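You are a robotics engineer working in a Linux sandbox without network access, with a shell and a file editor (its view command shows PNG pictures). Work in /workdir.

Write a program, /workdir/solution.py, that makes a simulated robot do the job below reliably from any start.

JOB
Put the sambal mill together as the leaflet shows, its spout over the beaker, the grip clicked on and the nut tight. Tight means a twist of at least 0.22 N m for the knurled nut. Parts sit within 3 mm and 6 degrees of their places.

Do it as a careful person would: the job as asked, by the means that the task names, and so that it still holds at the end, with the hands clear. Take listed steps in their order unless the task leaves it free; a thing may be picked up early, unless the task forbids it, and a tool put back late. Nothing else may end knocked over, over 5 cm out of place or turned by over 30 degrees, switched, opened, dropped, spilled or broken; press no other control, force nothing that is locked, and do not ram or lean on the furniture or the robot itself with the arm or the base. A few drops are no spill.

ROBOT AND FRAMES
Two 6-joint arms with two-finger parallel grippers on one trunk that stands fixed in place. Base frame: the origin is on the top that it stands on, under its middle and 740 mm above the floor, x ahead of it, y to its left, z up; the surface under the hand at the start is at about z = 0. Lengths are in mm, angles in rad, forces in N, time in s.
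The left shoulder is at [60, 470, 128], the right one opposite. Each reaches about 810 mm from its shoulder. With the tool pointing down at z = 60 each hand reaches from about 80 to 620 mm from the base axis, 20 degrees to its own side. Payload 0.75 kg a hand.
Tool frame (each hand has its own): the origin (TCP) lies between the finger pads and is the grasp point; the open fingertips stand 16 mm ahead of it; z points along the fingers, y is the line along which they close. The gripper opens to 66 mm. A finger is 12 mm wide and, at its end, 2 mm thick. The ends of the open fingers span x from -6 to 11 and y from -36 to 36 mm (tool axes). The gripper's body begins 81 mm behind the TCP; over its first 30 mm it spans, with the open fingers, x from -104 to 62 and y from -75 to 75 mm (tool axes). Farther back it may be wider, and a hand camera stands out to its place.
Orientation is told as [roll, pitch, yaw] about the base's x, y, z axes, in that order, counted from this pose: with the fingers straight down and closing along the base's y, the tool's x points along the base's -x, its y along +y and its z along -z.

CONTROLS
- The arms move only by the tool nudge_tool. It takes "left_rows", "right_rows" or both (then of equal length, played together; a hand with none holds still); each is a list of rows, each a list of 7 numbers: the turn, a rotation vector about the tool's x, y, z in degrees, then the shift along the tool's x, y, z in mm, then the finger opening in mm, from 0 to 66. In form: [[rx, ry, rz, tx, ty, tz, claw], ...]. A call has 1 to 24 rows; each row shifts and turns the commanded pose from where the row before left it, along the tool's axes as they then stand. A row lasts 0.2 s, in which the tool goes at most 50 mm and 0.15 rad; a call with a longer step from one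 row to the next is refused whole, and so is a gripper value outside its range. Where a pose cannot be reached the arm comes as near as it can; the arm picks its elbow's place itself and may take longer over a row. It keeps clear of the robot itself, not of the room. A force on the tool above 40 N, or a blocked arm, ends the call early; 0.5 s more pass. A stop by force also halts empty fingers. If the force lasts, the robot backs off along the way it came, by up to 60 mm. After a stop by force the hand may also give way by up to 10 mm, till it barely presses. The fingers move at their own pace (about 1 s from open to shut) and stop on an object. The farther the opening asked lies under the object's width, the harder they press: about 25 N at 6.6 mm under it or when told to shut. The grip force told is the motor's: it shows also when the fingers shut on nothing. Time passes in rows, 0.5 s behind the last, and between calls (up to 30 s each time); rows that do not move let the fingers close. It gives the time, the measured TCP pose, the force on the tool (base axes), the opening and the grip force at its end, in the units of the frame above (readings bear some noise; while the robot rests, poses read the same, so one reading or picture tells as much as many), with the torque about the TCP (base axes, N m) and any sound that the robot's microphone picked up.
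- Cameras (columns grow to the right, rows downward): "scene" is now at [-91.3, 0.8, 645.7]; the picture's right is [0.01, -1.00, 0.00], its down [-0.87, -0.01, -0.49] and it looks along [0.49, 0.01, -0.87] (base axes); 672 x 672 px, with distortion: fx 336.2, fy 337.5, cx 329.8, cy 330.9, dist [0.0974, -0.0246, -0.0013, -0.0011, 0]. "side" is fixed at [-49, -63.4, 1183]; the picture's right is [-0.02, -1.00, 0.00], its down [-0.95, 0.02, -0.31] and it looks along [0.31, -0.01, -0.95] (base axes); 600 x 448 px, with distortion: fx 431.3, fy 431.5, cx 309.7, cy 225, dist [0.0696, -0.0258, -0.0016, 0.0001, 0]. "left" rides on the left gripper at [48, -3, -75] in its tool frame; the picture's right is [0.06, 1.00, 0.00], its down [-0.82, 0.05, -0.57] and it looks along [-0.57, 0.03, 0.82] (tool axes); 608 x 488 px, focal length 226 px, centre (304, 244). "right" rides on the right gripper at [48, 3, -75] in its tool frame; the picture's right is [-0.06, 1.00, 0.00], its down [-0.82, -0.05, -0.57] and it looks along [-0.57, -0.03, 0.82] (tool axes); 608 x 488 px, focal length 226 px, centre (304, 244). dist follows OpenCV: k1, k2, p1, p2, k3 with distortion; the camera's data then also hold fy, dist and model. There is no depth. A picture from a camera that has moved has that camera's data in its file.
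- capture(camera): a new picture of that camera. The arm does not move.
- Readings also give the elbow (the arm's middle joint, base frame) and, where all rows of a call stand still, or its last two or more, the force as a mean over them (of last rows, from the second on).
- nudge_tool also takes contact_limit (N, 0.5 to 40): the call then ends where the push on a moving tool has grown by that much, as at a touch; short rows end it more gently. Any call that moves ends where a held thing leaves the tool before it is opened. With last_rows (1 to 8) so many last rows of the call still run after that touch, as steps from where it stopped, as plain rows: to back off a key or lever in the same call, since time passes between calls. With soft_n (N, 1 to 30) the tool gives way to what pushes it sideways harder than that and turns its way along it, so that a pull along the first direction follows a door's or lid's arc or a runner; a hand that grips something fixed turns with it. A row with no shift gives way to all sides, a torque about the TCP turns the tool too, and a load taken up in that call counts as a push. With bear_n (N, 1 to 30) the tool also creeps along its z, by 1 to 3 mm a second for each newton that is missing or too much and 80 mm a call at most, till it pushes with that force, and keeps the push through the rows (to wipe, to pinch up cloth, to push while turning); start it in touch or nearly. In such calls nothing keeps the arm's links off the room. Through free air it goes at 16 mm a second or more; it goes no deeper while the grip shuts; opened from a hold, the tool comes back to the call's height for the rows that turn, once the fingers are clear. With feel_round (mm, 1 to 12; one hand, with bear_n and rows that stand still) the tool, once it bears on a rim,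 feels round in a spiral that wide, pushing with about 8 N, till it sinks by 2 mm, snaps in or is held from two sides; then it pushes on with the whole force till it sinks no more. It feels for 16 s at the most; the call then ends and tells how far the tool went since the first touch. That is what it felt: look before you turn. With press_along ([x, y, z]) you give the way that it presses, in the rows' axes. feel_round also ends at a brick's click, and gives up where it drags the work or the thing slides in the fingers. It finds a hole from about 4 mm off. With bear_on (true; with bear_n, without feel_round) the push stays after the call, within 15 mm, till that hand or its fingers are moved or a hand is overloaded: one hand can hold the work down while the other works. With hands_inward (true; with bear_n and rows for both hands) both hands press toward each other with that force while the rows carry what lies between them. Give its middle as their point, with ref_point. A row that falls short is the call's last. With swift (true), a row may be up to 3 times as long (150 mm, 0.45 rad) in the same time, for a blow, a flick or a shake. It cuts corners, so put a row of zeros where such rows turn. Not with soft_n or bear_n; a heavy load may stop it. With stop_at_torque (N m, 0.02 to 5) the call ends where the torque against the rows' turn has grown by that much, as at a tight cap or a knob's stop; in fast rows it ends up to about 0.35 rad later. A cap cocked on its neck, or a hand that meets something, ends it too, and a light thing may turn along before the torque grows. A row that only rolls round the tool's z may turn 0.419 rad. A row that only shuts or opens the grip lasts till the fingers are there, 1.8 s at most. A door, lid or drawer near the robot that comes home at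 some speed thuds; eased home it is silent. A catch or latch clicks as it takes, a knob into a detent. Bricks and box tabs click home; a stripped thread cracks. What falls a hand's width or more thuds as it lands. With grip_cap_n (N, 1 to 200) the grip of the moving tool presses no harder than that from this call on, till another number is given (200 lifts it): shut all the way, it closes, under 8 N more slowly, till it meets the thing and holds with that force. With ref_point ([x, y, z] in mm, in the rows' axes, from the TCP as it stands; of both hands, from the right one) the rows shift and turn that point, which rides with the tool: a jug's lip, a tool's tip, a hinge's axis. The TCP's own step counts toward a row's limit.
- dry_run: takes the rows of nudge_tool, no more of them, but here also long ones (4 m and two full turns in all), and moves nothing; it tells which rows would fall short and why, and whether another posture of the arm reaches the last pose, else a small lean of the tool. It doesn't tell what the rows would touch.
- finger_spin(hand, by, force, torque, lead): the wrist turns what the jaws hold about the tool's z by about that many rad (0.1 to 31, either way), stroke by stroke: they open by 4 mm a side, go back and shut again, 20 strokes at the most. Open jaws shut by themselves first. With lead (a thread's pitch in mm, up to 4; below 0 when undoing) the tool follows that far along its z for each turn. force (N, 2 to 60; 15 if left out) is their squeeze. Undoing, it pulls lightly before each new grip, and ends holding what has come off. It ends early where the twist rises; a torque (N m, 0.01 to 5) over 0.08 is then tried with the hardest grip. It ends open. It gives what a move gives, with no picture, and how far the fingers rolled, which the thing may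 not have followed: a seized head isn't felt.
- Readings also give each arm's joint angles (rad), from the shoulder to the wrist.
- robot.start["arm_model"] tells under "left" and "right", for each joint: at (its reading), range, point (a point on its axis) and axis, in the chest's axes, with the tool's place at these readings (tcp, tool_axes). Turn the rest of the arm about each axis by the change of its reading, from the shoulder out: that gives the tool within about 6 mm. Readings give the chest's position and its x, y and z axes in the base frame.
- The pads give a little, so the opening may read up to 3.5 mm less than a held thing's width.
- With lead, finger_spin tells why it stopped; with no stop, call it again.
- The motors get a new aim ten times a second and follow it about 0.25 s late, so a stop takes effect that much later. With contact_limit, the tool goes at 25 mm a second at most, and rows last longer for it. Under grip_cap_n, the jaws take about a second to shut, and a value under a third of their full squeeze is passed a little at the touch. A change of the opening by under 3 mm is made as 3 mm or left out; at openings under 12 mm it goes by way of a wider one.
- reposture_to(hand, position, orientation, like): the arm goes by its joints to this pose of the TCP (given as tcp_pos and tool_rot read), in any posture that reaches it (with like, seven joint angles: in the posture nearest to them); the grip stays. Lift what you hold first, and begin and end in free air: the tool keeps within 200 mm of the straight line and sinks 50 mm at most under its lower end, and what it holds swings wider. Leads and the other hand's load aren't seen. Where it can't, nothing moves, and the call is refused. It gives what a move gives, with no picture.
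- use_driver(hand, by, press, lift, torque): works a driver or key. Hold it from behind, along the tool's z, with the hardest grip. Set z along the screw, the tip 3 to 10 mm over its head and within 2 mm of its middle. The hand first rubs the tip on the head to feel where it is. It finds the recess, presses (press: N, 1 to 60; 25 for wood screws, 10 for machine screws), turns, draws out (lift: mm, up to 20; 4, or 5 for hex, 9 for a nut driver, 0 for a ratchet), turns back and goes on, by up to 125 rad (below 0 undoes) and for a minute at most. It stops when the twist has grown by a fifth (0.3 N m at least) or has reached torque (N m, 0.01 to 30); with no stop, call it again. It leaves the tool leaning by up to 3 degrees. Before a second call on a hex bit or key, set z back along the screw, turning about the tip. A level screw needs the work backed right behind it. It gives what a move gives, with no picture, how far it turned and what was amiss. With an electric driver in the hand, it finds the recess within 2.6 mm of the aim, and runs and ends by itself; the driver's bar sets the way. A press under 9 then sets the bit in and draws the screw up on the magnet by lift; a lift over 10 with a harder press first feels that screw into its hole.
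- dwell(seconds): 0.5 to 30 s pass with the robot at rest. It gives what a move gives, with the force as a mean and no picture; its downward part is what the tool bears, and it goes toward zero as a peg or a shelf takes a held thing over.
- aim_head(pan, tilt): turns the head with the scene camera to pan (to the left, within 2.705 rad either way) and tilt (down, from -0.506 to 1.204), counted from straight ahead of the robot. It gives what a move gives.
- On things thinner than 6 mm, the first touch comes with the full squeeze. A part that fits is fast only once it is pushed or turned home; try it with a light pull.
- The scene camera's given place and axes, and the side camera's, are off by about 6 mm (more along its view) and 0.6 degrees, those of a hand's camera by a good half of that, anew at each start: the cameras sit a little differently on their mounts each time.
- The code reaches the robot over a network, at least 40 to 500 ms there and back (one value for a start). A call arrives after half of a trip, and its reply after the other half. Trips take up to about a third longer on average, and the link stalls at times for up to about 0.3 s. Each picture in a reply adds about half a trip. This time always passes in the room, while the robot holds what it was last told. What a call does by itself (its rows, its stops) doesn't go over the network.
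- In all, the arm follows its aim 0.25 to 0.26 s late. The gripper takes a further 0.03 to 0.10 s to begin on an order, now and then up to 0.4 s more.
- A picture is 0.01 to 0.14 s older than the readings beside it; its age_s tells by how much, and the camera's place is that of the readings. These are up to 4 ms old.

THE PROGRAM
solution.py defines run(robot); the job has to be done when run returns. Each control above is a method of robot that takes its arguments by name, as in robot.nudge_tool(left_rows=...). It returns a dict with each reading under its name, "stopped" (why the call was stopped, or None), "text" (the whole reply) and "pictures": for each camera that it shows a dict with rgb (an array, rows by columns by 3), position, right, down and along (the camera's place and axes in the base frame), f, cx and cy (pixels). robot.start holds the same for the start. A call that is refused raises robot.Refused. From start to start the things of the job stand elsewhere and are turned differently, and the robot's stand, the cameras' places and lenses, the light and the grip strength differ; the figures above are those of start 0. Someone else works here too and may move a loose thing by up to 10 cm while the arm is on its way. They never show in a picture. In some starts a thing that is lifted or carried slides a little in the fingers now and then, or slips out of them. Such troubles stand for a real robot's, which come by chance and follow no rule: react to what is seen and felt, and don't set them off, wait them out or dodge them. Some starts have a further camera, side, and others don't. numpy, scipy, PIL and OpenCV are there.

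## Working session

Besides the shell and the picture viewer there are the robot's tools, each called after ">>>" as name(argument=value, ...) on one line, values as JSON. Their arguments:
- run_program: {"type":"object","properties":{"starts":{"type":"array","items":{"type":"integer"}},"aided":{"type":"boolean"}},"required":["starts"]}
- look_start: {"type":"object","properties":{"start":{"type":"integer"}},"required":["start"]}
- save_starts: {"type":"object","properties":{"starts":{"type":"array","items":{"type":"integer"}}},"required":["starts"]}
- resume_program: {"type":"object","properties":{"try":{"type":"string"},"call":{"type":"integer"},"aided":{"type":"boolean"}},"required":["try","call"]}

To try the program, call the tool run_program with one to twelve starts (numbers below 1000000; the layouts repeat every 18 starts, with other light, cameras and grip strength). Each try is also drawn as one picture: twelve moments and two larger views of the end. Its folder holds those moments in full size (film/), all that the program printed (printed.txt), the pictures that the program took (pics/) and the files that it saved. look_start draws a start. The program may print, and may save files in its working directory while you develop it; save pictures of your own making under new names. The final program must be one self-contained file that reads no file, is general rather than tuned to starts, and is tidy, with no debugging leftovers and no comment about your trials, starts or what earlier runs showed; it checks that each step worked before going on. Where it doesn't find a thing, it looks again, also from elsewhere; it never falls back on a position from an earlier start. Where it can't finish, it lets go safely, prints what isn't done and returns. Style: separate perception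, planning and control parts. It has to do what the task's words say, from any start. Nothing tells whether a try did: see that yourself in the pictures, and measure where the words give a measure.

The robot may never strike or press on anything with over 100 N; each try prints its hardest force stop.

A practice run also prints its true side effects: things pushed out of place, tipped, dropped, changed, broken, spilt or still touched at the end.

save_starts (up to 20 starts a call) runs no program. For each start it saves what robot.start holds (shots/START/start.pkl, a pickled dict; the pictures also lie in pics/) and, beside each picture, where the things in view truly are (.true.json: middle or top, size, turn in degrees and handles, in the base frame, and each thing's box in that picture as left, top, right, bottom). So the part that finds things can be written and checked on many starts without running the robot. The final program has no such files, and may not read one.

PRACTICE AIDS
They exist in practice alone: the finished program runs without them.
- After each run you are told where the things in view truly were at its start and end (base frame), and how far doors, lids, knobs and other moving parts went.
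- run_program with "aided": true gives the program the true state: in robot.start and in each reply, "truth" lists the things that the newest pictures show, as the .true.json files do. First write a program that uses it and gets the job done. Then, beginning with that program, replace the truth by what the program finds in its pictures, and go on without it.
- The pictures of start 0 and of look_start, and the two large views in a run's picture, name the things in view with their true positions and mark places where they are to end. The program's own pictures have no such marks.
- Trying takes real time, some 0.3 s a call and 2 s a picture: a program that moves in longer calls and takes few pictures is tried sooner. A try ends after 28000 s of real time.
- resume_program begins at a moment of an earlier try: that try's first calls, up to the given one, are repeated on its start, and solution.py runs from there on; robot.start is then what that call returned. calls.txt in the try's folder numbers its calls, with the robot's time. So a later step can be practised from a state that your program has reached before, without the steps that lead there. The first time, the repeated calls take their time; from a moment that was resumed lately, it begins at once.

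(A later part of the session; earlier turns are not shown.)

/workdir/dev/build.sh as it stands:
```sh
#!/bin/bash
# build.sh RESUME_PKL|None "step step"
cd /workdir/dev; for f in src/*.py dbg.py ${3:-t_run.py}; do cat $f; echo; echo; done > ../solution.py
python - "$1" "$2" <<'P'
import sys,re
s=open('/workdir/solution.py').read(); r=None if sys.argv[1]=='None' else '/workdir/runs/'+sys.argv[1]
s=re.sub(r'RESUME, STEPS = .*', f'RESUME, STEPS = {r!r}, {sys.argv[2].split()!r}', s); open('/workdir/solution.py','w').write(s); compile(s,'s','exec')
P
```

```bash
cd /workdir/dev; cat src/d_survey.py src/e_world.py dbg.py t_run.py
```

```text
# ======================================================================================================
# Perception: finding the things on the table
# ======================================================================================================

TABLE_X, TABLE_Y, CELL = (-190.0, 720.0), (-580.0, 580.0), 2.5
TABLE_GRID = np.stack(np.meshgrid(np.arange(*TABLE_X, CELL), np.arange(*TABLE_Y, CELL), indexing='ij'), -1)

# Of each part: its colour, the radius and height of its bulk, and the yaws at which it looks different.
LOOKS = {'beaker': ('grey', 26, 36, (0,)), 'pan': ('grey', 52, 20, range(0, 360, 12)),
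         'stone': ('dark', 28, 14, range(0, 90, 15)), 'spacer': ('brass', 9, 6, (0,)),
         'runner': ('dark', 29, 18, (0, 15, 30, 45)), 'hopper': ('grey', 48, 36, (0,)),
         'crank': ('green', 16, 9, range(0, 360, 8)), 'spring': ('grey', 10, 9, (0,)), 'nut': ('brass', 16, 9, (0,)),
         'grip': ('wood', 16, 14, range(0, 360, 15))}
RESTING_DOUBT = (6, 6, 2, 0.6, 0.6, 6)
LYING = frame((0, 0, 14.0), turn('y', -84)) @ frame((0, 0, -24))


def at_rest(name):
    """A part's pose on the table, before it is shifted and turned."""
    return LYING if name == 'grip' else np.eye(4)


def settled(name, pose, eye):
    """The pose moved along the line of sight till the part is within a millimetre of the table, if it is near it."""
    height = carry(pose, SHAPES[name].cloud)[:, 2].min()
    sight = middle_of(name, pose) - eye
    return shifted(pose, sight / sight[2] * (np.clip(height, -1, 1) - height)) if height < 7 else pose


def ramp(values, low, high):
    return np.clip((values - low) / (high - low), 0, 1).astype(np.float32)


def from_above(view, layer, z):
    """A layer of the picture, laid out on the table's grid at this height."""
    pixels = view.project(np.dstack([TABLE_GRID, np.full(TABLE_GRID.shape[:2], z)])).astype(np.float32)
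    return cv2.remap(layer.astype(np.float32), pixels[..., 0], pixels[..., 1], cv2.INTER_LINEAR)


def colour_layers(view):
    """How much each pixel looks like each material, judged against the bare table around it."""
    tone = np.log(cv2.GaussianBlur(view.rgb.astype(np.float32), (0, 0), 0.7) + 3)
    tone = np.dstack([tone.mean(2), tone[..., 0] - tone[..., 1], tone[..., 1] - tone[..., 2]])
    spots = view.project(np.dstack([TABLE_GRID, np.zeros(TABLE_GRID.shape[:2])])[20:-80:3, 40:-40:3].reshape(-1, 3))
    spots = np.round(spots[view.shows(spots)]).astype(np.intp)
    table = np.median(tone[spots[:, 1], spots[:, 0]], 0)
    for limits in ((0.3, 0.06, 0.08), (0.12, 0.04, 0.05)):
        bare = ((np.abs(tone - table) < limits).all(2) & ~view.blocked).astype(np.float32)[..., None]
        sums = cv2.blur(cv2.blur(np.dstack([tone * bare, bare]), (61, 61)), (61, 61))
        table = (sums[..., :3] + 0.02 * table) / (sums[..., 3:] + 0.02)
    light, red, yellow = np.moveaxis(tone - table, 2, 0)
    grey = ramp(np.abs(red), 0.16, 0.1) * ramp(yellow, 0.16, 0.08) * ramp(light + 2 * yellow, -0.16, -0.36)
    layers = {'grey': grey, 'dark': grey * ramp(light, -0.35, -0.55), 'green': ramp(red, -0.12, -0.25),
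              'brass': ramp(yellow - red, 0.05, 0.2) * ramp(red, -0.02, 0.05),
              'wood': ramp(red, 0.16, 0.28) * ramp(red, 0.9, 0.7) * ramp(yellow - red, 0.15, 0.0),
              'any': np.maximum(ramp(light, -0.25, -0.45), ramp(np.hypot(red, yellow), 0.12, 0.2))}
    return {name: layer * ~view.blocked for name, layer in layers.items()}


def peaks(scores, count, floor, apart):
    """Table positions of the highest local peaks."""
    found = np.argwhere((scores == ndimage.maximum_filter(scores, int(apart / CELL))) & (scores > floor))
    found = found[np.argsort(-scores[found[:, 0], found[:, 1]])[:count]]
    return TABLE_GRID[found[:, 0], found[:, 1]]


def disc_mean(grid, radius):
    size = 2 * int(round(radius / CELL)) + 1
    disc = cv2.getStructuringElement(cv2.MORPH_ELLIPSE, (size, size)).astype(np.float32)
    return cv2.filter2D(grid, -1, disc / disc.sum())


def covered_by(view, things, border):
    return np.any([silhouette(view, shape, pose, border) for shape, pose in things], 0)


def find_base(view):
    """The base's fit in a picture of the whole table, or None."""
    green = from_above(view, colour_layers(view)['green'], PLATE_TOP)
    middles = peaks(disc_mean(green, 70), 1, 0.3, 100)
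    if not len(middles):
        return None
    starts = [standing(*middles[0], 0, yaw) @ frame((25, 0, 0)) for yaw in range(0, 360, 6)]
    bare = Group([(SHAPES[name], np.eye(4), 1.0) for name in ('base', 'spindle')])
    fit = seek_shape(view, bare, starts, (10, 10, 6, 0.7, 0.7, 4), 36, ROBOT_BODY, keep=5)
    return fit if fit.score > 0.3 else None


def find_leaflet(view, base):
    """The pose of the leaflet, which leans somewhere behind the base, or None."""
    starts = [standing(base[0, 3] + 200, y, 0, yaw) @ frame(axes=turn('y', 26))
              for y in (-280, 0, 280) for yaw in (-4, 0, 4)]
    fit = seek_shape(view, SHAPES['leaflet'], starts, (10, 10, 4, 0.7, 2, 4), 145, keep=5)
    return fit.pose if fit.score > 0.3 else None


def find_clutter(view, known):
    """Points that stand for whatever else lies on the table."""
    strange = colour_layers(view)['any'] * ~covered_by(view, known, 9)
    cells = TABLE_GRID[::4, ::4][(disc_mean(from_above(view, strange, 10), 8) > 0.5)[::4, ::4]]
    return np.vstack([np.c_[cells, np.full(len(cells), z)] for z in (10, 30, 50)])


class Search:
    """Seeks parts in one picture; known lists the (shape, pose) of all that stands fixed."""

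    def __init__(self, view, known):
        self.view, self.known, self.free = view, known, ~covered_by(view, known, 2)
        self.layers = {name: layer * self.free for name, layer in colour_layers(view).items()}

    def shown(self, name, pose):
        """The share of a part so placed that the picture would show."""
        pixels = self.view.project(carry(pose, SHAPES[name].cloud))
        at = np.round(pixels[self.view.shows(pixels)]).astype(np.intp)
        return self.free[at[:, 1], at[:, 0]].sum() / len(pixels)

    def merit(self, name, fit):
        """How well the edges and the colours inside and round a fit bear it out."""
        outline, near, wide = (silhouette(self.view, SHAPES[name], fit.pose, border) for border in (0, 2, 5))
        inside, outside = outline & self.free & ~self.view.blocked, wide & ~near
        if not inside.any() or not outside.any():
            return 0.0
        layer = self.layers[LOOKS[name][0]]
        filled = min(1.0, layer[inside].mean() / 0.45)
        return fit.score * min(1.0, 1.6 * self.shown(name, fit.pose)) * filled * (1 - layer[outside].mean()) ** 2

    def recheck(self, name, pose):
        """(merit, name, pose) of a part near where it is supposed to be."""
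        fit = seek_shape(self.view, SHAPES[name], [pose], RESTING_DOUBT, 9, self.known, keep=2)
        return self.merit(name, fit), name, fit.pose

    def sightings(self, name):
        """(merit, name, pose) wherever the part may be."""
        colour, radius, height, _ = LOOKS[name]
        grid = from_above(self.view, self.layers[colour], height)
        around = from_above(self.view, np.maximum(self.layers[colour], self.layers['any']), height)
        near, wide = 1.1 * radius + 5, 1.5 * radius + 14
        rim = (disc_mean(around, wide) * wide ** 2 - disc_mean(around, near) * near ** 2) / (wide ** 2 - near ** 2)
        starts = [standing(x, y) @ at_rest(name)
                  for x, y in peaks(disc_mean(grid, radius) - rim, 5, 0.12, 2 * radius)]
        fits = [seek_resting(self.view, name, start, 10 + 0.15 * radius, self.known) for start in starts]
        return [(self.merit(name, fit), name, fit.pose) for fit in fits]


def share_out(found):
    """Gives each part at most one (merit, pose) and each place at most one part, so that the merits add up best."""
    names, places, best = sorted({name for _, name, _ in found}), [], {}
    for merit, name, pose in sorted(found, key=lambda entry: -entry[0]):
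        middle = middle_of(name, pose)[:2]
        near = [np.linalg.norm(middle - place) < 0.7 * (LOOKS[name][1] + radius) + 8 for place, radius in places]
        if not any(near):
            places.append((middle, LOOKS[name][1]))
        if merit > 0.25:
            best.setdefault((names.index(name), (near + [True]).index(True)), (merit, pose))
    merits = np.zeros((len(names), len(places)))
    for at, (merit, _) in best.items():
        merits[at] = merit ** 2
    return {names[row]: best[row, column] for row, column in zip(*linear_sum_assignment(-merits))
            if (row, column) in best}


def middle_of(name, pose):
    return carry(pose, (0, 0, SHAPES[name].high[2] / 2))


def seek_resting(view, name, start, reach, others, doubt=RESTING_DOUBT):
    """Seeks a part that rests on the table near the start, at any yaw."""
    middle = middle_of(name, start)
    starts = [frame(middle, turn('z', yaw)) @ shifted(start, -middle) for yaw in LOOKS[name][3]]
    return seek_shape(view, SHAPES[name], starts, doubt, reach, others, keep=3 if len(starts) < 5 else 6)
# ======================================================================================================
# Perception: what is where
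# ======================================================================================================

class World:
    """What is known of the things: loose parts in the robot's frame, fitted ones in the frame of the mill's base."""

    def __init__(self):
        self.calibration = Calibration(standing(0, 0))
        self.furniture, self.clutter = list(ROBOT_BODY), np.zeros((0, 3))
        self.fitted, self.loose, self.merits, self.missed = {}, {}, {}, []

    @property
    def base(self):
        return self.calibration.base

    def standing_fast(self, *but):
        """(shape, pose) of the furniture and of the mill as far as it is built."""
        return self.furniture + [(SHAPES[name], self.base @ pose) for name, pose in self.fitted.items()
                                 if name not in but]

    def lying_loose(self, *but):
        return [(SHAPES[name], pose) for name, pose in self.loose.items() if name not in but]

    def things(self, *but):
        return self.standing_fast(*but) + self.lying_loose(*but)

    def mill(self, **weights):
        """The mill as one shape. Fitted parts have some play, so their edges count little unless asked for."""
        weights = {'base': 1.0, 'spindle': 2.0, **weights}
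        return Group([(SHAPES[name], pose, weights.get(name, 0.3)) for name, pose in self.fitted.items()])

    def find_mill(self, view):
        """Finds the bare base and the leaflet in a picture of the whole table; tells whether the base is there."""
        fit = find_base(view)
        if fit is not None:
            self.calibration = Calibration(fit.pose)
            self.fitted = {'base': np.eye(4), 'spindle': np.eye(4)}
            leaflet = find_leaflet(view, fit.pose)
            self.furniture = ROBOT_BODY + ([] if leaflet is None else [(SHAPES['leaflet'], leaflet)])
        return fit is not None

    def sight_mill(self, view, pose, doubt, reach, others=(), **weights):
        """Fits the mill within reach of a pose: first its body, then with the spindle, which is thin enough to be
        mistaken by its own width."""
        others, body = [*ROBOT_BODY[:2], *self.lying_loose(), *others], self.mill(**{**weights, 'spindle': 0.0})
        far = reach > 20
        fit = seek_shape(view, body, spun(pose, (-5, 0, 5) if far else (0,)), doubt, reach, others, 6 if far else 2)
        fit = fit_shape(view, body, fit.pose, doubt, others, (1.3, 1.0, 0.9), pose)
        fit = probe_shape(view, self.mill(**weights), fit.pose, 9 * fit.covariance, doubt, others, pose)
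        say('mill', fit.score, fit.length, 'tip', carry(fit.pose, UP * SPINDLE_TOP) - carry(pose, UP * SPINDLE_TOP), step_between(pose, fit.pose)[3:])
        show(view, 'mill', fit.pose, others, self.fitted)
        return fit if fit.score > 0.4 and fit.length > 120 else None

    def survey(self, view, names, from_afar):
        """Brings the places of the named parts up to date from a picture. From afar, a part is not believed to be
        where a close look has failed to find it."""
        search, found = Search(view, self.standing_fast() + self.lying_loose(*names)), []
        for name in names:
            if name in self.loose:
                if search.shown(name, self.loose[name]) < 0.6:
                    continue
                found.append(search.recheck(name, self.loose[name]))
                if found[-1][0] > max(0.75 * self.merits.get(name, 0.0), 0.35):
                    continue
            found += search.sightings(name)
        found = [(merit, name, pose) for merit, name, pose in found if not (from_afar and any(
            name == other and np.linalg.norm(pose[:2, 3] - spot) < 15 for other, spot in self.missed))]
        for name, (merit, pose) in share_out(found).items():
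            say('  seen', name, merit, pose[:3, 3], level=2)
            self.loose[name], self.merits[name] = settled(name, pose, view.eye), merit

    def sight_loose(self, view, name, reach):
        """Fits a loose part within reach of its known place and notes the fit."""
        start, others = self.loose[name], self.things(name)
        doubt = (8, 8, 1.2, 0.6, 0.6, 6)
        fit = seek_resting(view, name, start, reach, others, doubt) if reach > 10 else \
            seek_shape(view, SHAPES[name], [start], doubt, reach, others, keep=2)
        fit = probe_shape(view, SHAPES[name], fit.pose, np.diag(np.square((1, 1, 1, 0.2, 0.2, 4))), doubt, others,
                          tries=100, keep=2)
        spin = rotvec(fit.pose[:3, :3] @ start[:3, :3].T)[2]
        period = 0 if name in ROUND and name != 'grip' else {'stone': 90, 'runner': 60}.get(name, 360)
        pose = frame(fit.pose[:3, 3], turn('z', wrap(spin, period) if period else 0) @ start[:3, :3])
        pose = settled(name, pose, view.eye)
        say('part', name, fit.score, fit.length, step_between(start, pose), np.sqrt(np.diag(fit.covariance))[:3])
        show(view, name, fit.pose, others)
        if fit.score < 0.45:
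            self.missed.append((name, self.loose.pop(name)[:2, 3]))
            raise Trouble(f'the {name} is not where it was')
        self.loose[name] = pose

    def sight_turn(self, view, name, base, span, others=()):
        """Notes how a fitted part is turned about the spindle, within that span of how it was."""
        others = [(SHAPES[other], base @ pose) for other, pose in self.fitted.items() if other != name] + list(others)
        shape, place, doubt = SHAPES[name], self.fitted[name], (0.7, 0.7, 1.2, 0.7, 0.7, 3)
        centred = fit_shape(view, shape, base @ place, doubt, others, (1.5, 1.2, 0.9)).pose
        starts = spun(centred, np.arange(-span, span, 2.5))
        starts.sort(key=lambda start: -Trace(view, shape, start, others).score(start, 1.0))
        fit = max((fit_shape(view, shape, start, doubt, others, (1.5, 1.2, 0.9, 0.9)) for start in starts[:4]),
                  key=lambda entry: entry.evidence)
        yaw = yaw_of(inverse(base) @ fit.pose)
        say('turn', name, fit.score, fit.length, wrap(yaw - yaw_of(place)))
        show(view, name, fit.pose, others)
        if fit.score > 0.5 and fit.length > 150:
            self.fitted[name] = standing(*place[:3, 3], yaw)

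    def sight_fitted(self, view, name, base, place):
        """Fits a part near its place on the mill, or stuck above it; the fit's pose is in the base's frame."""
        others = [(SHAPES[other], base @ pose) for other, pose in self.fitted.items() if other != name]
        fits = [probe_shape(view, SHAPES[name], shifted(base @ place, UP * lift), np.diag(np.square((1, 1, 2, 1, 1, 4))),
                            (1.2, 1.2, 3, 2, 2, 5), others, tries=80, keep=2) for lift in (0, 6, 12)]
        fit = max(fits, key=lambda entry: entry.score + 0.04 * (entry is fits[0]))
        say('fitted', name, [entry.score for entry in fits], fit.length, step_between(base @ place, fit.pose), np.sqrt(np.diag(fit.covariance)))
        show(view, name, fit.pose, others)
        fit.pose = inverse(base) @ (without_spin(fit.pose, base @ place) if name in ROUND else fit.pose)
        return fit
import pickle, glob, os, time, traceback
from PIL import Image, ImageDraw
np.set_printoptions(suppress=True, precision=2, linewidth=200)
STATE = {'calls': 0, 'rec': None, 'log': None}
def say(*a, level=1):
    t = f"[{STATE['calls']}] " + ' '.join(f'{x:.2f}' if isinstance(x, (float, np.floating)) else ' '.join(str(np.array(x)).split()) if isinstance(x, np.ndarray) or (isinstance(x, list) and x and not isinstance(x[0], tuple)) else str(x) for x in a)
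    if STATE['log'] is None: STATE['log'] = open('log.txt', 'w')
    STATE['log'].write(t + '\n'); STATE['log'].flush()
    if level == 0: print(t)
def show(view, name, pose, others=(), fitted=None):
    os.makedirs('fits', exist_ok=True)
    k = 0
    while os.path.exists(f"fits/{STATE['calls']:04d}_{k}_{name}.pkl"): k += 1
    names = {id(s): n for n, s in SHAPES.items()}
    pickle.dump(dict(pic=STATE.get('pic'), truth=STATE.get('truth'), cam=view.pose, blocked=np.packbits(view.blocked), name=name, pose=pose, fitted=fitted, others=[(names[id(s)], p) for s, p in others if id(s) in names]), open(f"fits/{STATE['calls']:04d}_{k}_{name}.pkl", 'wb'))
class Rec:
    def __init__(s, robot):
        s._r = robot; s.start = robot.start; s.Refused = robot.Refused; s.log = [('start', {}, s._strip(robot.start))]; STATE['rec'] = s
    def _strip(s, r):
        r = dict(r); r['pictures'] = {k: {a: b for a, b in v.items() if a != 'rgb'} for k, v in r.get('pictures', {}).items()}; return r
    def __getattr__(s, n):
        f = getattr(s._r, n)
        def g(**kw):
            r = f(**kw); s.log.append((n, kw, s._strip(r))); STATE['calls'] += 1
            if n == 'capture':
                STATE['pic'] = os.path.abspath(max(glob.glob(f"pics/*_{kw['camera']}.png"), key=lambda f: int(f[5:].split('_')[0]), default='')); STATE['truth'] = r.get('truth')
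            elif r.get('stopped') or 'short' in r['text'] or any(w in r['text'].lower() for w in ('heard',)): say('TEXT', r.get('stopped'), '|', ' / '.join(l for l in r['text'].split('\n') if not l.startswith(('left', 'right', 'chest', 'head ', 'time')))[:400])
            return r
        return g
    def save(s): pickle.dump(s.log, open('log.pkl', 'wb'))
def checkpoint(job, tag):
    w = dict(job.world.__dict__); w['calibration'] = w['calibration'].__dict__; w['furniture'] = [p for _, p in w['furniture'][len(ROBOT_BODY):]]
    def arm(a):
        d = {k: v for k, v in a.__dict__.items() if k not in ('robot', 'world')}; d['reply'] = STATE['rec']._strip(a.reply)
        d['view'] = a.view and {k: v for k, v in a.view.__dict__.items() if k != '_slopes'}; d['load'] = a.load and (*a.load[:2], tuple(a.load[2])); return d
    d = dict(job={k: v for k, v in job.__dict__.items() if k not in ('robot', 'arms', 'world')}, world=w, calls=STATE['calls'], arms={s: arm(a) for s, a in job.arms.items()})
    pickle.dump(d, open(f'ck_{tag}.pkl', 'wb')); say('CHECKPOINT', tag, STATE['calls'], level=STATE.get('quiet', 0))
def restore(robot, path):
    d = pickle.load(open(path, 'rb')); job = Job.__new__(Job); job.handled, job.tried = set(), []; job.__dict__.update(d['job']); job.robot = robot
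    w = job.world = World(); w.__dict__.update(d['world']); w.calibration = Calibration.__new__(Calibration); w.calibration.__dict__.update(d['world']['calibration'])
    w.furniture = ROBOT_BODY + [(SHAPES['leaflet'], p) for p in w.furniture]; job.arms = {}
    for s, v in d['arms'].items():
        a = Arm.__new__(Arm); a.unsure = a.clicked = False; a.__dict__.update(v); a.mounts = [(1.0, v['mount'])] * 6 if 'mount' in v else a.mounts; a.robot = robot; a.world = w; job.arms[s] = a; a.load = a.load and Load(*a.load[:2], Hold(*a.load[2]))
        if a.view: x = View.__new__(View); x.__dict__.update(a.view); x._slopes = {}; a.view = x
    STATE['calls'] = d['calls']; return job
def post_mortem(job, tag='fail', loud=True):
    import sys
    tb, frames = sys.exc_info()[2], []
    while tb:
        frames.append((tb.tb_frame.f_code.co_name, tb.tb_lineno, {k: v for k, v in tb.tb_frame.f_locals.items() if isinstance(v, (np.ndarray, float, int, str))})); tb = tb.tb_next
    pickle.dump(frames, open(f'pm_{tag}.pkl', 'wb')); STATE['quiet'] = 1; checkpoint(job, tag)
    say(' > '.join(f'{n}:{l}' for n, l, _ in frames[1:]), repr(sys.exc_info()[1]), level=0 if loud else 1); say(traceback.format_exc(), level=2)
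RESUME, STEPS = None, []
def run(robot):
    robot = Rec(robot); STATE['quiet'] = 1; job = None
    try:
        job = restore(robot, RESUME) if RESUME else Job(robot)
        steps = list(job.steps().items()); tags = [n.split()[0] if n.split()[0] != 'fit' else n.split()[-1] for n, _ in steps]
        first = tags.index(STEPS[0]) if STEPS else 0; last = tags.index(STEPS[-1]) if len(STEPS) > 1 else len(tags)
        if RESUME and any(a.load for a in job.arms.values()) or RESUME and '/ck_t' in RESUME and 'tighten' not in RESUME: job.recover()
        done = []
        for tag, (name, step) in list(zip(tags, steps))[first:last + 1]:
            job.persist(step); checkpoint(job, tag); robot.save(); done.append(f"{tag}@{STATE['calls']}")
            if tag == 'find': say('cal', job.world.calibration.state, [step_between(a.told_mount, a.mount) for a in job.arms.values()])
        job.withdraw()
    except Exception:
        post_mortem(job)
    print(' '.join(done)); robot.save()
```

```bash
cd /workdir/dev; cp -r src src_ctx8a; ./build.sh None ""; wc -l ../solution.py
```

```text
2299 ../solution.py
```

>>> run_program(starts=[4,9,14,15,17,12,1,2,5,0,7,8], aided=true)

```text
start 4: the program ran to its end; ended at 578 s after 262 calls; force stops 0; side effects: mill cup is still touched; picture: runs/042_start4/film.png
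truly, at the start (base frame, mm): steel beaker middle [75.0, 138.0, 23.0], turned -2.0 degrees; spouted catch pan middle [326.0, 154.0, 14.0], turned -92.0 degrees; grooved bed stone middle [36.0, 225.0, 11.0], turned -76.0 degrees; brass spacer middle [36.0, 301.0, 5.0], turned -81.0 degrees; runner stone middle [247.0, -7.0, 40.0], turned 119.0 degrees; mill hopper middle [220.0, -123.0, 23.0], turned 177.0 degrees; crank arm middle [104.0, -107.0, 18.0], turned -120.0 degrees; pressure spring middle [145.0, 237.0, 9.0], turned -82.0 degrees; knurled nut middle [205.0, -408.0, 8.0], turned -39.0 degrees; wooden crank grip middle [-100.0, -205.0, 14.0], turned 77.0 degrees; leaflet middle [411.0, -148.0, 133.0], turned -91.0 degrees; tomato middle [391.0, 450.0, 24.0], turned -90.0 degrees; tomato middle [436.0, 390.0, 25.0], turned -50.0 degrees; tomato middle [386.0, 335.0, 25.0], turned -10.0 degrees; enamel plate middle [411.0, 390.0, 8.0], turned -90.0 degrees
truly, at the end (base frame, mm): steel beaker middle [79.0, 152.0, 22.0], turned 114.0 degrees; spouted catch pan middle [326.0, 154.0, 14.0], turned -92.0 degrees; grooved bed stone middle [36.0, 225.0, 11.0], turned -76.0 degrees; brass spacer middle [36.0, 301.0, 5.0], turned -81.0 degrees; runner stone middle [247.0, -7.0, 40.0], turned 119.0 degrees; mill hopper middle [220.0, -123.0, 23.0], turned 177.0 degrees; crank arm middle [104.0, -107.0, 18.0], turned -120.0 degrees; pressure spring middle [145.0, 237.0, 9.0], turned -82.0 degrees; knurled nut middle [205.0, -408.0, 8.0], turned -39.0 degrees; wooden crank grip middle [-100.0, -205.0, 14.0], turned 77.0 degrees; tomato middle [386.0, 335.0, 25.0], turned -10.0 degrees; enamel plate middle [411.0, 390.0, 8.0], turned -90.0 degrees; tomato middle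 [391.0, 450.0, 24.0], turned -90.0 degrees; tomato middle [436.0, 390.0, 25.0], turned -50.0 degrees; leaflet middle [411.0, -148.0, 133.0], turned -91.0 degrees; leaflet middle [425.0, -805.0, 133.0], turned -90.0 degrees
[43] TROUBLE something is in the way of the fingers at the beaker
[104] TROUBLE the left arm was held up
[141] TROUBLE something is in the way of the fingers at the beaker
[160] TROUBLE something is in the way of the fingers at the beaker
[229] TROUBLE the beaker does not go on
[262] TROUBLE something is in the way of the fingers at the beaker
[262] persist:2190 Trouble(Trouble('something is in the way of the fingers at the beaker'))
find@27

start 9: the program ran to its end; ended at 1422 s after 928 calls; force stops 0; side effects: none; picture: runs/042_start9/film.png
truly, at the start (base frame, mm): steel beaker middle [315.0, 434.0, 23.0], turned 64.0 degrees; spouted catch pan middle [173.0, 160.0, 14.0], turned -68.0 degrees; grooved bed stone middle [197.0, -147.0, 11.0], turned 32.0 degrees; brass spacer middle [353.0, 233.0, 5.0], turned -155.0 degrees; runner stone middle [79.0, -101.0, 40.0], turned -98.0 degrees; mill hopper middle [373.0, 73.0, 23.0], turned 87.0 degrees; crank arm middle [61.0, -235.0, 18.0], turned -99.0 degrees; pressure spring middle [3.0, 201.0, 9.0], turned 177.0 degrees; knurled nut middle [227.0, -280.0, 8.0], turned -174.0 degrees; wooden crank grip middle [121.0, -331.0, 14.0], turned 19.0 degrees; leaflet middle [389.0, -306.0, 133.0], turned -92.0 degrees; tomato middle [441.0, 450.0, 24.0], turned -90.0 degrees; tomato middle [436.0, 335.0, 25.0], turned -10.0 degrees; tomato middle [486.0, 390.0, 25.0], turned -50.0 degrees; enamel plate middle [461.0, 390.0, 8.0], turned -90.0 degrees
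truly, at the end (base frame, mm): steel beaker middle [98.0, 30.0, 33.0], turned 65.0 degrees; spouted catch pan middle [178.0, 30.0, 84.0], turned -90.0 degrees; grooved bed stone middle [191.0, 30.0, 85.0], turned 90.0 degrees; brass spacer middle [191.0, 30.0, 92.0], turned 147.0 degrees; runner stone middle [191.0, 30.0, 137.0], turned -172.0 degrees; mill hopper middle [190.0, 29.0, 135.0], turned 59.0 degrees; crank arm middle [167.0, 61.0, 181.0], turned 128.0 degrees; pressure spring middle [191.0, 29.0, 190.0], turned 155.0 degrees; knurled nut middle [191.0, 30.0, 206.0], turned 43.0 degrees; wooden crank grip middle [139.0, 97.0, 199.0], turned -73.0 degrees; leaflet middle [389.0, -306.0, 133.0], turned -92.0 degrees; tomato middle [441.0, 450.0, 24.0], turned -90.0 degrees; tomato middle [436.0, 335.0, 25.0], turned -10.0 degrees; tomato middle [486.0, 390.0, 25.0], turned -50.0 degrees; enamel plate middle [461.0, 390.0, 8.0], turned -90.0 degrees; leaflet middle [475.0, -805.0, 133.0], turned -90.0 degrees
[140] TROUBLE the stone has slipped out of the fingers
[812] TWIST [0.41 0.32 0.33 0.4 0.44]
find@22 beaker@60 pan@120 stone@205 spacer@258 runner@321 hopper@375 crank@434 spring@485 nut@529 tighten@812 grip@905 click@925

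start 14: the program ran to its end; ended at 1849 s after 968 calls; force stops 0; side effects: none; picture: runs/042_start14/film.png
truly, at the start (base frame, mm): steel beaker middle [181.0, 379.0, 23.0], turned 124.0 degrees; spouted catch pan middle [363.0, 485.0, 14.0], turned 101.0 degrees; grooved bed stone middle [326.0, 364.0, 11.0], turned 95.0 degrees; brass spacer middle [141.0, 122.0, 5.0], turned 143.0 degrees; runner stone middle [111.0, -84.0, 40.0], turned -19.0 degrees; mill hopper middle [336.0, -231.0, 23.0], turned 132.0 degrees; crank arm middle [170.0, -199.0, 18.0], turned -169.0 degrees; pressure spring middle [257.0, 422.0, 9.0], turned -4.0 degrees; knurled nut middle [338.0, -41.0, 8.0], turned -20.0 degrees; wooden crank grip middle [140.0, 45.0, 14.0], turned 76.0 degrees; tomato middle [536.0, 385.0, 25.0], turned -10.0 degrees; enamel plate middle [561.0, 440.0, 8.0], turned -90.0 degrees; tomato middle [541.0, 500.0, 24.0], turned -90.0 degrees; tomato middle [586.0, 440.0, 25.0], turned -50.0 degrees; paper rice parcel middle [366.0, -795.0, 24.0], turned -90.0 degrees
truly, at the end (base frame, mm): steel beaker middle [198.0, 79.0, 33.0], turned 35.0 degrees; spouted catch pan middle [278.0, 80.0, 84.0], turned -87.0 degrees; grooved bed stone middle [291.0, 80.0, 85.0], turned 91.0 degrees; brass spacer middle [291.0, 80.0, 92.0], turned 161.0 degrees; runner stone middle [291.0, 80.0, 137.0], turned 159.0 degrees; mill hopper middle [291.0, 81.0, 135.0], turned -170.0 degrees; crank arm middle [260.0, 56.0, 181.0], turned -142.0 degrees; pressure spring middle [292.0, 80.0, 190.0], turned 35.0 degrees; knurled nut middle [291.0, 80.0, 206.0], turned -81.0 degrees; wooden crank grip middle [224.0, 28.0, 199.0], turned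 -155.0 degrees; tomato middle [541.0, 500.0, 24.0], turned -90.0 degrees; tomato middle [536.0, 385.0, 25.0], turned -10.0 degrees; enamel plate middle [561.0, 440.0, 8.0], turned -90.0 degrees; tomato middle [586.0, 440.0, 25.0], turned -50.0 degrees; paper rice parcel middle [366.0, -795.0, 24.0], turned -90.0 degrees
[247] TROUBLE the runner is not where it was
[391] TROUBLE the crank has slipped out of the fingers
[823] TWIST [0.4 0.42 0.53 0.47 0.48]
[843] TROUBLE the grip has slipped out of the fingers
find@24 beaker@64 pan@126 stone@185 spacer@238 runner@312 hopper@369 crank@458 spring@511 nut@555 tighten@823 grip@943 click@965

start 15: the program ran to its end; ended at 1443 s after 986 calls; force stops 0; side effects: none; picture: runs/042_start15/film.png
truly, at the start (base frame, mm): steel beaker middle [213.0, 297.0, 23.0], turned 93.0 degrees; spouted catch pan middle [376.0, 305.0, 14.0], turned 79.0 degrees; grooved bed stone middle [368.0, 439.0, 11.0], turned 34.0 degrees; brass spacer middle [151.0, 217.0, 5.0], turned -87.0 degrees; runner stone middle [49.0, 119.0, 40.0], turned 174.0 degrees; mill hopper middle [283.0, -72.0, 23.0], turned 34.0 degrees; crank arm middle [67.0, -182.0, 18.0], turned -147.0 degrees; pressure spring middle [127.0, 355.0, 9.0], turned 104.0 degrees; knurled nut middle [394.0, 93.0, 8.0], turned 57.0 degrees; wooden crank grip middle [343.0, -186.0, 14.0], turned -146.0 degrees; tomato middle [536.0, 385.0, 25.0], turned -10.0 degrees; leaflet middle [536.0, -195.0, 133.0], turned -96.0 degrees; tomato middle [541.0, 500.0, 24.0], turned -90.0 degrees; paper rice parcel middle [366.0, -795.0, 24.0], turned -90.0 degrees
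truly, at the end (base frame, mm): steel beaker middle [199.0, 81.0, 33.0], turned 98.0 degrees; spouted catch pan middle [279.0, 81.0, 84.0], turned -92.0 degrees; grooved bed stone middle [291.0, 80.0, 85.0], turned 0.0 degrees; brass spacer middle [291.0, 80.0, 92.0], turned -14.0 degrees; runner stone middle [291.0, 80.0, 137.0], turned -62.0 degrees; mill hopper middle [292.0, 79.0, 135.0], turned 55.0 degrees; crank arm middle [270.0, 47.0, 181.0], turned -123.0 degrees; pressure spring middle [292.0, 80.0, 190.0], turned -48.0 degrees; knurled nut middle [291.0, 80.0, 206.0], turned 59.0 degrees; wooden crank grip middle [246.0, 8.0, 199.0], turned -160.0 degrees; tomato middle [541.0, 500.0, 24.0], turned -90.0 degrees; tomato middle [536.0, 385.0, 25.0], turned -10.0 degrees; enamel plate middle [561.0, 440.0, 8.0], turned -90.0 degrees; tomato middle [586.0, 440.0, 25.0], turned -50.0 degrees; paper rice parcel middle [366.0, -795.0, 24.0], turned -90.0 degrees
[42] TROUBLE the beaker has slipped out of the fingers
[49] TROUBLE the beaker is not where it was
[490] TROUBLE the fingers missed the spring
[905] TWIST [0.38 0.41 0.24 0.28 0.28 0.27 0.29 0.29 0.28 0.41]
find@22 beaker@109 pan@170 stone@228 spacer@281 runner@341 hopper@402 crank@473 spring@549 nut@600 tighten@905 grip@960 click@983

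start 17: the program ran to its end; ended at 897 s after 576 calls; force stops 0; side effects: none; picture: runs/042_start17/film.png
truly, at the start (base frame, mm): steel beaker middle [250.0, 200.0, 23.0], turned 152.0 degrees; spouted catch pan middle [399.0, 185.0, 14.0], turned 81.0 degrees; grooved bed stone middle [115.0, 243.0, 11.0], turned -127.0 degrees; brass spacer middle [330.0, 336.0, 5.0], turned -161.0 degrees; runner stone middle [142.0, -167.0, 40.0], turned 40.0 degrees; mill hopper middle [538.0, 20.0, 23.0], turned 23.0 degrees; crank arm middle [150.0, -341.0, 18.0], turned 119.0 degrees; pressure spring middle [277.0, 88.0, 9.0], turned 61.0 degrees; knurled nut middle [367.0, -174.0, 8.0], turned 61.0 degrees; wooden crank grip middle [450.0, -233.0, 14.0], turned 69.0 degrees; leaflet middle [616.0, -287.0, 133.0], turned -97.0 degrees
truly, at the end (base frame, mm): steel beaker middle [300.0, -19.0, 33.0], turned 105.0 degrees; spouted catch pan middle [378.0, -19.0, 84.0], turned -90.0 degrees; grooved bed stone middle [391.0, -19.0, 85.0], turned -180.0 degrees; brass spacer middle [391.0, -19.0, 92.0], turned -138.0 degrees; runner stone middle [391.0, -19.0, 137.0], turned -40.0 degrees; mill hopper middle [390.0, -19.0, 135.0], turned 33.0 degrees; crank arm middle [145.0, -355.0, 18.0], turned 128.0 degrees; pressure spring middle [277.0, 88.0, 9.0], turned 61.0 degrees; knurled nut middle [367.0, -174.0, 8.0], turned 61.0 degrees; wooden crank grip middle [450.0, -233.0, 14.0], turned 69.0 degrees; leaflet middle [616.0, -287.0, 133.0], turned -97.0 degrees
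[506] TROUBLE the fingers missed the crank
[526] TROUBLE something is in the way of the fingers at the crank
[540] TROUBLE the right arm was held up
[552] TROUBLE the right arm was held up
[565] TROUBLE the right arm was held up
[576] TROUBLE the right arm was held up
[576] persist:2190 Trouble(Trouble('the right arm was held up'))
find@25 beaker@67 pan@135 stone@196 spacer@251 runner@306 hopper@487

start 12: the program ran to its end; ended at 1404 s after 946 calls; force stops 0; side effects: none; picture: runs/042_start12/film.png
truly, at the start (base frame, mm): steel beaker middle [44.0, 127.0, 23.0], turned 116.0 degrees; spouted catch pan middle [295.0, 233.0, 14.0], turned 75.0 degrees; grooved bed stone middle [166.0, 284.0, 11.0], turned -87.0 degrees; brass spacer middle [72.0, 276.0, 5.0], turned 107.0 degrees; runner stone middle [333.0, -97.0, 40.0], turned -174.0 degrees; mill hopper middle [40.0, -221.0, 23.0], turned 170.0 degrees; crank arm middle [185.0, -113.0, 18.0], turned -63.0 degrees; pressure spring middle [304.0, 348.0, 9.0], turned -15.0 degrees; knurled nut middle [259.0, -242.0, 8.0], turned -63.0 degrees; wooden crank grip middle [312.0, -394.0, 14.0], turned -159.0 degrees; leaflet middle [518.0, -216.0, 133.0], turned -90.0 degrees; tomato middle [486.0, 335.0, 25.0], turned -10.0 degrees
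truly, at the end (base frame, mm): steel beaker middle [150.0, 29.0, 33.0], turned 116.0 degrees; spouted catch pan middle [229.0, 30.0, 84.0], turned -90.0 degrees; grooved bed stone middle [241.0, 30.0, 85.0], turned 90.0 degrees; brass spacer middle [241.0, 30.0, 92.0], turned 35.0 degrees; runner stone middle [241.0, 30.0, 137.0], turned 140.0 degrees; mill hopper middle [241.0, 30.0, 135.0], turned -161.0 degrees; crank arm middle [204.0, 17.0, 181.0], turned -161.0 degrees; pressure spring middle [242.0, 30.0, 190.0], turned -109.0 degrees; knurled nut middle [241.0, 30.0, 206.0], turned 57.0 degrees; wooden crank grip middle [161.0, 2.0, 199.0], turned -73.0 degrees; tomato middle [491.0, 450.0, 24.0], turned -90.0 degrees; tomato middle [486.0, 335.0, 25.0], turned -10.0 degrees; tomato middle [536.0, 390.0, 25.0], turned -50.0 degrees; enamel plate middle [511.0, 390.0, 8.0], turned -90.0 degrees; leaflet middle [518.0, -216.0, 133.0], turned -90.0 degrees
[500] TROUBLE the nut has slipped out of the fingers
[828] TWIST [0.36 0.46 0.42 0.51 0.35]
find@25 beaker@68 pan@129 stone@190 spacer@249 runner@311 hopper@366 crank@431 spring@483 nut@546 tighten@828 grip@920 click@943

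start 1: the program ran to its end; ended at 797 s after 490 calls; force stops 0; side effects: none; picture: runs/042_start1/film.png
truly, at the start (base frame, mm): steel beaker middle [305.0, 412.0, 23.0], turned 167.0 degrees; spouted catch pan middle [415.0, 110.0, 14.0], turned 44.0 degrees; grooved bed stone middle [108.0, 255.0, 11.0], turned -142.0 degrees; brass spacer middle [255.0, 196.0, 5.0], turned -107.0 degrees; runner stone middle [240.0, -268.0, 40.0], turned -62.0 degrees; mill hopper middle [374.0, -276.0, 23.0], turned -96.0 degrees; crank arm middle [258.0, -380.0, 18.0], turned -122.0 degrees; pressure spring middle [276.0, -141.0, 9.0], turned -43.0 degrees; knurled nut middle [423.0, -21.0, 8.0], turned 50.0 degrees; wooden crank grip middle [350.0, -142.0, 14.0], turned -76.0 degrees; leaflet middle [577.0, -265.0, 133.0], turned -90.0 degrees; tomato middle [536.0, 285.0, 25.0], turned -10.0 degrees
truly, at the end (base frame, mm): steel beaker middle [200.0, -21.0, 33.0], turned 49.0 degrees; spouted catch pan middle [279.0, -20.0, 84.0], turned -89.0 degrees; grooved bed stone middle [291.0, -20.0, 85.0], turned 89.0 degrees; brass spacer middle [291.0, -19.0, 92.0], turned 152.0 degrees; runner stone middle [291.0, -19.0, 137.0], turned 23.0 degrees; mill hopper middle [292.0, -19.0, 135.0], turned -38.0 degrees; crank arm middle [350.0, -152.0, 14.0], turned -92.0 degrees; pressure spring middle [276.0, -141.0, 9.0], turned -43.0 degrees; knurled nut middle [423.0, -21.0, 8.0], turned 50.0 degrees; wooden crank grip middle [419.0, -115.0, 14.0], turned -151.0 degrees; leaflet middle [577.0, -265.0, 133.0], turned -90.0 degrees; tomato middle [541.0, 400.0, 24.0], turned -90.0 degrees; tomato middle [536.0, 285.0, 25.0], turned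 -10.0 degrees; enamel plate middle [561.0, 340.0, 8.0], turned -90.0 degrees; tomato middle [586.0, 340.0, 25.0], turned -50.0 degrees
[391] TROUBLE the crank has slipped out of the fingers
[403] TROUBLE the crank is not where it was
[424] TROUBLE something is in the way of the fingers at the crank
[437] TROUBLE the crank is not where it was
[462] TROUBLE the crank is not where it was
[490] TROUBLE the crank is not where it was
[490] persist:2190 Trouble(Trouble('the crank is not where it was'))
find@26 beaker@68 pan@130 stone@192 spacer@250 runner@313 hopper@368

start 2: the program ran to its end; ended at 1464 s after 990 calls; force stops 0; side effects: none; picture: runs/042_start2/film.png
truly, at the start (base frame, mm): steel beaker middle [267.0, 117.0, 23.0], turned 132.0 degrees; spouted catch pan middle [324.0, 273.0, 14.0], turned -83.0 degrees; grooved bed stone middle [402.0, -26.0, 11.0], turned 4.0 degrees; brass spacer middle [446.0, 51.0, 5.0], turned -89.0 degrees; runner stone middle [279.0, -333.0, 40.0], turned 122.0 degrees; mill hopper middle [360.0, -187.0, 23.0], turned -64.0 degrees; crank arm middle [63.0, -309.0, 18.0], turned 33.0 degrees; pressure spring middle [76.0, 253.0, 9.0], turned 52.0 degrees; knurled nut middle [64.0, -83.0, 8.0], turned -87.0 degrees; wooden crank grip middle [187.0, -304.0, 14.0], turned 156.0 degrees; leaflet middle [564.0, -247.0, 133.0], turned -88.0 degrees; tomato middle [541.0, 400.0, 24.0], turned -90.0 degrees; tomato middle [536.0, 285.0, 25.0], turned -10.0 degrees; enamel plate middle [561.0, 340.0, 8.0], turned -90.0 degrees; tomato middle [586.0, 340.0, 25.0], turned -50.0 degrees
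truly, at the end (base frame, mm): steel beaker middle [200.0, -20.0, 33.0], turned 101.0 degrees; spouted catch pan middle [278.0, -19.0, 84.0], turned -90.0 degrees; grooved bed stone middle [291.0, -19.0, 85.0], turned 0.0 degrees; brass spacer middle [291.0, -20.0, 92.0], turned -48.0 degrees; runner stone middle [291.0, -19.0, 137.0], turned -163.0 degrees; mill hopper middle [291.0, -20.0, 135.0], turned -26.0 degrees; crank arm middle [328.0, -8.0, 181.0], turned 16.0 degrees; pressure spring middle [290.0, -19.0, 190.0], turned 140.0 degrees; knurled nut middle [291.0, -20.0, 206.0], turned 158.0 degrees; wooden crank grip middle [372.0, 5.0, 199.0], turned -163.0 degrees; tomato middle [541.0, 400.0, 24.0], turned -90.0 degrees; leaflet middle [564.0, -247.0, 133.0], turned -88.0 degrees; tomato middle [536.0, 285.0, 25.0], turned -10.0 degrees; enamel plate middle [561.0, 340.0, 8.0], turned -90.0 degrees; tomato middle [586.0, 340.0, 25.0], turned -50.0 degrees
[198] TROUBLE something is in the way of the fingers at the spacer
[218] TROUBLE something is in the way of the fingers at the spacer
[238] TROUBLE something is in the way of the fingers at the spacer
[258] TROUBLE something is in the way of the fingers at the spacer
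[909] TWIST [0.33 0.35 0.36 0.3 0.32]
find@24 beaker@64 pan@124 stone@183 spacer@322 runner@386 hopper@441 crank@540 spring@591 nut@636 tighten@909 grip@965 click@987

start 5: the program ran to its end; ended at 1154 s after 730 calls; force stops 0; side effects: none; picture: runs/042_start5/film.png
truly, at the start (base frame, mm): steel beaker middle [320.0, 423.0, 23.0], turned -179.0 degrees; spouted catch pan middle [402.0, 174.0, 14.0], turned -126.0 degrees; grooved bed stone middle [180.0, 363.0, 11.0], turned 73.0 degrees; brass spacer middle [82.0, 115.0, 5.0], turned 81.0 degrees; runner stone middle [166.0, -150.0, 40.0], turned 83.0 degrees; mill hopper middle [289.0, -212.0, 23.0], turned 156.0 degrees; crank arm middle [58.0, -284.0, 18.0], turned -153.0 degrees; pressure spring middle [48.0, 65.0, 9.0], turned -97.0 degrees; knurled nut middle [406.0, -202.0, 8.0], turned -60.0 degrees; wooden crank grip middle [171.0, -277.0, 14.0], turned 44.0 degrees; tomato middle [536.0, 335.0, 25.0], turned -10.0 degrees; leaflet middle [572.0, -252.0, 133.0], turned -89.0 degrees
truly, at the end (base frame, mm): steel beaker middle [199.0, 31.0, 33.0], turned 75.0 degrees; spouted catch pan middle [278.0, 31.0, 84.0], turned -92.0 degrees; grooved bed stone middle [291.0, 30.0, 85.0], turned -91.0 degrees; brass spacer middle [291.0, 30.0, 92.0], turned 93.0 degrees; runner stone middle [291.0, 30.0, 137.0], turned 125.0 degrees; mill hopper middle [292.0, 30.0, 135.0], turned 133.0 degrees; crank arm middle [275.0, -6.0, 180.0], turned -115.0 degrees; pressure spring middle [291.0, 30.0, 191.0], turned -66.0 degrees; knurled nut middle [308.0, 42.0, 137.0], turned 124.0 degrees; wooden crank grip middle [171.0, -277.0, 14.0], turned 44.0 degrees; leaflet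 middle [572.0, -252.0, 133.0], turned -89.0 degrees; tomato middle [536.0, 335.0, 25.0], turned -10.0 degrees
[559] TROUBLE the fingers missed the nut
[593] TROUBLE the fingers missed the nut
[627] TROUBLE the fingers missed the nut
[662] TROUBLE the fingers missed the nut
[696] TROUBLE the fingers missed the nut
[730] TROUBLE the fingers missed the nut
[730] persist:2190 Trouble(Trouble('the fingers missed the nut'))
find@24 beaker@66 pan@126 stone@186 spacer@240 runner@301 hopper@355 crank@414 spring@468 nut@511

start 0: the program ran to its end; ended at 1506 s after 938 calls; force stops 0; side effects: none; picture: runs/042_start0/film.png
truly, at the start (base frame, mm): steel beaker middle [452.0, 362.0, 23.0], turned 81.0 degrees; spouted catch pan middle [360.0, 222.0, 14.0], turned 98.0 degrees; grooved bed stone middle [136.0, 192.0, 11.0], turned 44.0 degrees; brass spacer middle [237.0, 312.0, 5.0], turned 137.0 degrees; runner stone middle [242.0, -116.0, 40.0], turned -6.0 degrees; mill hopper middle [394.0, -116.0, 23.0], turned 91.0 degrees; crank arm middle [367.0, -318.0, 18.0], turned -66.0 degrees; pressure spring middle [522.0, 126.0, 9.0], turned -74.0 degrees; knurled nut middle [182.0, -227.0, 8.0], turned -113.0 degrees; wooden crank grip middle [456.0, 21.0, 14.0], turned 23.0 degrees; leaflet middle [625.0, -262.0, 133.0], turned -91.0 degrees
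truly, at the end (base frame, mm): steel beaker middle [249.0, 31.0, 33.0], turned 20.0 degrees; spouted catch pan middle [328.0, 30.0, 84.0], turned -89.0 degrees; grooved bed stone middle [341.0, 30.0, 85.0], turned 90.0 degrees; brass spacer middle [342.0, 30.0, 92.0], turned 170.0 degrees; runner stone middle [341.0, 30.0, 137.0], turned -9.0 degrees; mill hopper middle [341.0, 30.0, 135.0], turned 121.0 degrees; crank arm middle [355.0, -7.0, 181.0], turned -70.0 degrees; pressure spring middle [341.0, 31.0, 190.0], turned -110.0 degrees; knurled nut middle [341.0, 30.0, 206.0], turned 128.0 degrees; wooden crank grip middle [371.0, -49.0, 199.0], turned -86.0 degrees; tomato middle [591.0, 450.0, 24.0], turned -90.0 degrees; tomato middle [586.0, 335.0, 25.0], turned -10.0 degrees
[823] TWIST [0.43 0.2 0.2 0.29 0.34 0.2 0.48 0.48 0.48]
find@25 beaker@67 pan@129 stone@188 spacer@242 runner@303 hopper@361 crank@421 spring@471 nut@517 tighten@823 grip@916 click@935

start 7: the program ran to its end; ended at 1713 s after 941 calls; force stops 0; side effects: none; picture: runs/042_start7/film.png
truly, at the start (base frame, mm): steel beaker middle [151.0, 129.0, 23.0], turned -70.0 degrees; spouted catch pan middle [464.0, 26.0, 14.0], turned 6.0 degrees; grooved bed stone middle [54.0, 100.0, 11.0], turned -170.0 degrees; brass spacer middle [470.0, 198.0, 5.0], turned 71.0 degrees; runner stone middle [91.0, -145.0, 40.0], turned -87.0 degrees; mill hopper middle [307.0, -233.0, 23.0], turned -136.0 degrees; crank arm middle [61.0, -303.0, 18.0], turned 67.0 degrees; pressure spring middle [357.0, 100.0, 9.0], turned -119.0 degrees; knurled nut middle [406.0, -356.0, 8.0], turned -43.0 degrees; wooden crank grip middle [245.0, -114.0, 14.0], turned -96.0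 degrees; leaflet middle [559.0, -291.0, 133.0], turned -89.0 degrees; tomato middle [541.0, 400.0, 24.0], turned -90.0 degrees; tomato middle [536.0, 285.0, 25.0], turned -10.0 degrees; enamel plate middle [561.0, 340.0, 8.0], turned -90.0 degrees; tomato middle [586.0, 340.0, 25.0], turned -50.0 degrees
truly, at the end (base frame, mm): steel beaker middle [199.0, -21.0, 33.0], turned -107.0 degrees; spouted catch pan middle [279.0, -20.0, 84.0], turned -90.0 degrees; grooved bed stone middle [291.0, -19.0, 85.0], turned -90.0 degrees; brass spacer middle [291.0, -20.0, 92.0], turned 3.0 degrees; runner stone middle [291.0, -20.0, 137.0], turned -74.0 degrees; mill hopper middle [292.0, -20.0, 135.0], turned -80.0 degrees; crank arm middle [253.0, -10.0, 181.0], turned 165.0 degrees; pressure spring middle [291.0, -21.0, 190.0], turned -109.0 degrees; knurled nut middle [291.0, -20.0, 206.0], turned -66.0 degrees; wooden crank grip middle [209.0, 2.0, 199.0], turned -98.0 degrees; leaflet middle [559.0, -291.0, 133.0], turned -89.0 degrees; tomato middle [541.0, 400.0, 24.0], turned -90.0 degrees; tomato middle [536.0, 285.0, 25.0], turned -10.0 degrees; enamel plate middle [561.0, 340.0, 8.0], turned -90.0 degrees
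[34] TROUBLE the beaker is not where it was
[819] TWIST [0.35 0.32 0.28 0.38 0.34 0.28 0.38]
find@26 beaker@81 pan@144 stone@201 spacer@259 runner@319 hopper@376 crank@438 spring@490 nut@534 tighten@819 grip@914 click@938

start 8: the program ran to its end; ended at 1552 s after 942 calls; force stops 0; side effects: none; picture: runs/042_start8/film.png
truly, at the start (base frame, mm): steel beaker middle [484.0, 325.0, 23.0], turned 108.0 degrees; spouted catch pan middle [458.0, 160.0, 14.0], turned -176.0 degrees; grooved bed stone middle [174.0, 8.0, 11.0], turned -31.0 degrees; brass spacer middle [293.0, 266.0, 5.0], turned -154.0 degrees; runner stone middle [324.0, -197.0, 40.0], turned 12.0 degrees; mill hopper middle [454.0, -195.0, 23.0], turned -166.0 degrees; crank arm middle [188.0, -252.0, 18.0], turned 42.0 degrees; pressure spring middle [528.0, 30.0, 9.0], turned -143.0 degrees; knurled nut middle [378.0, -338.0, 8.0], turned 25.0 degrees; wooden crank grip middle [498.0, -76.0, 14.0], turned -12.0 degrees; leaflet middle [668.0, -251.0, 133.0], turned -87.0 degrees
truly, at the end (base frame, mm): steel beaker middle [299.0, -20.0, 33.0], turned 32.0 degrees; spouted catch pan middle [378.0, -20.0, 84.0], turned -88.0 degrees; grooved bed stone middle [391.0, -19.0, 85.0], turned 0.0 degrees; brass spacer middle [391.0, -19.0, 92.0], turned -118.0 degrees; runner stone middle [391.0, -20.0, 137.0], turned -16.0 degrees; mill hopper middle [392.0, -20.0, 135.0], turned -122.0 degrees; crank arm middle [401.0, -58.0, 181.0], turned -77.0 degrees; pressure spring middle [391.0, -19.0, 190.0], turned -162.0 degrees; knurled nut middle [391.0, -20.0, 206.0], turned 61.0 degrees; wooden crank grip middle [411.0, -102.0, 199.0], turned -102.0 degrees
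[265] TROUBLE the runner has slipped out of the fingers
[826] TWIST [0.38 0.42 0.32 0.3 0.38]
find@25 beaker@67 pan@130 stone@190 spacer@244 runner@331 hopper@389 crank@449 spring@504 nut@546 tighten@826 grip@918 click@939
```

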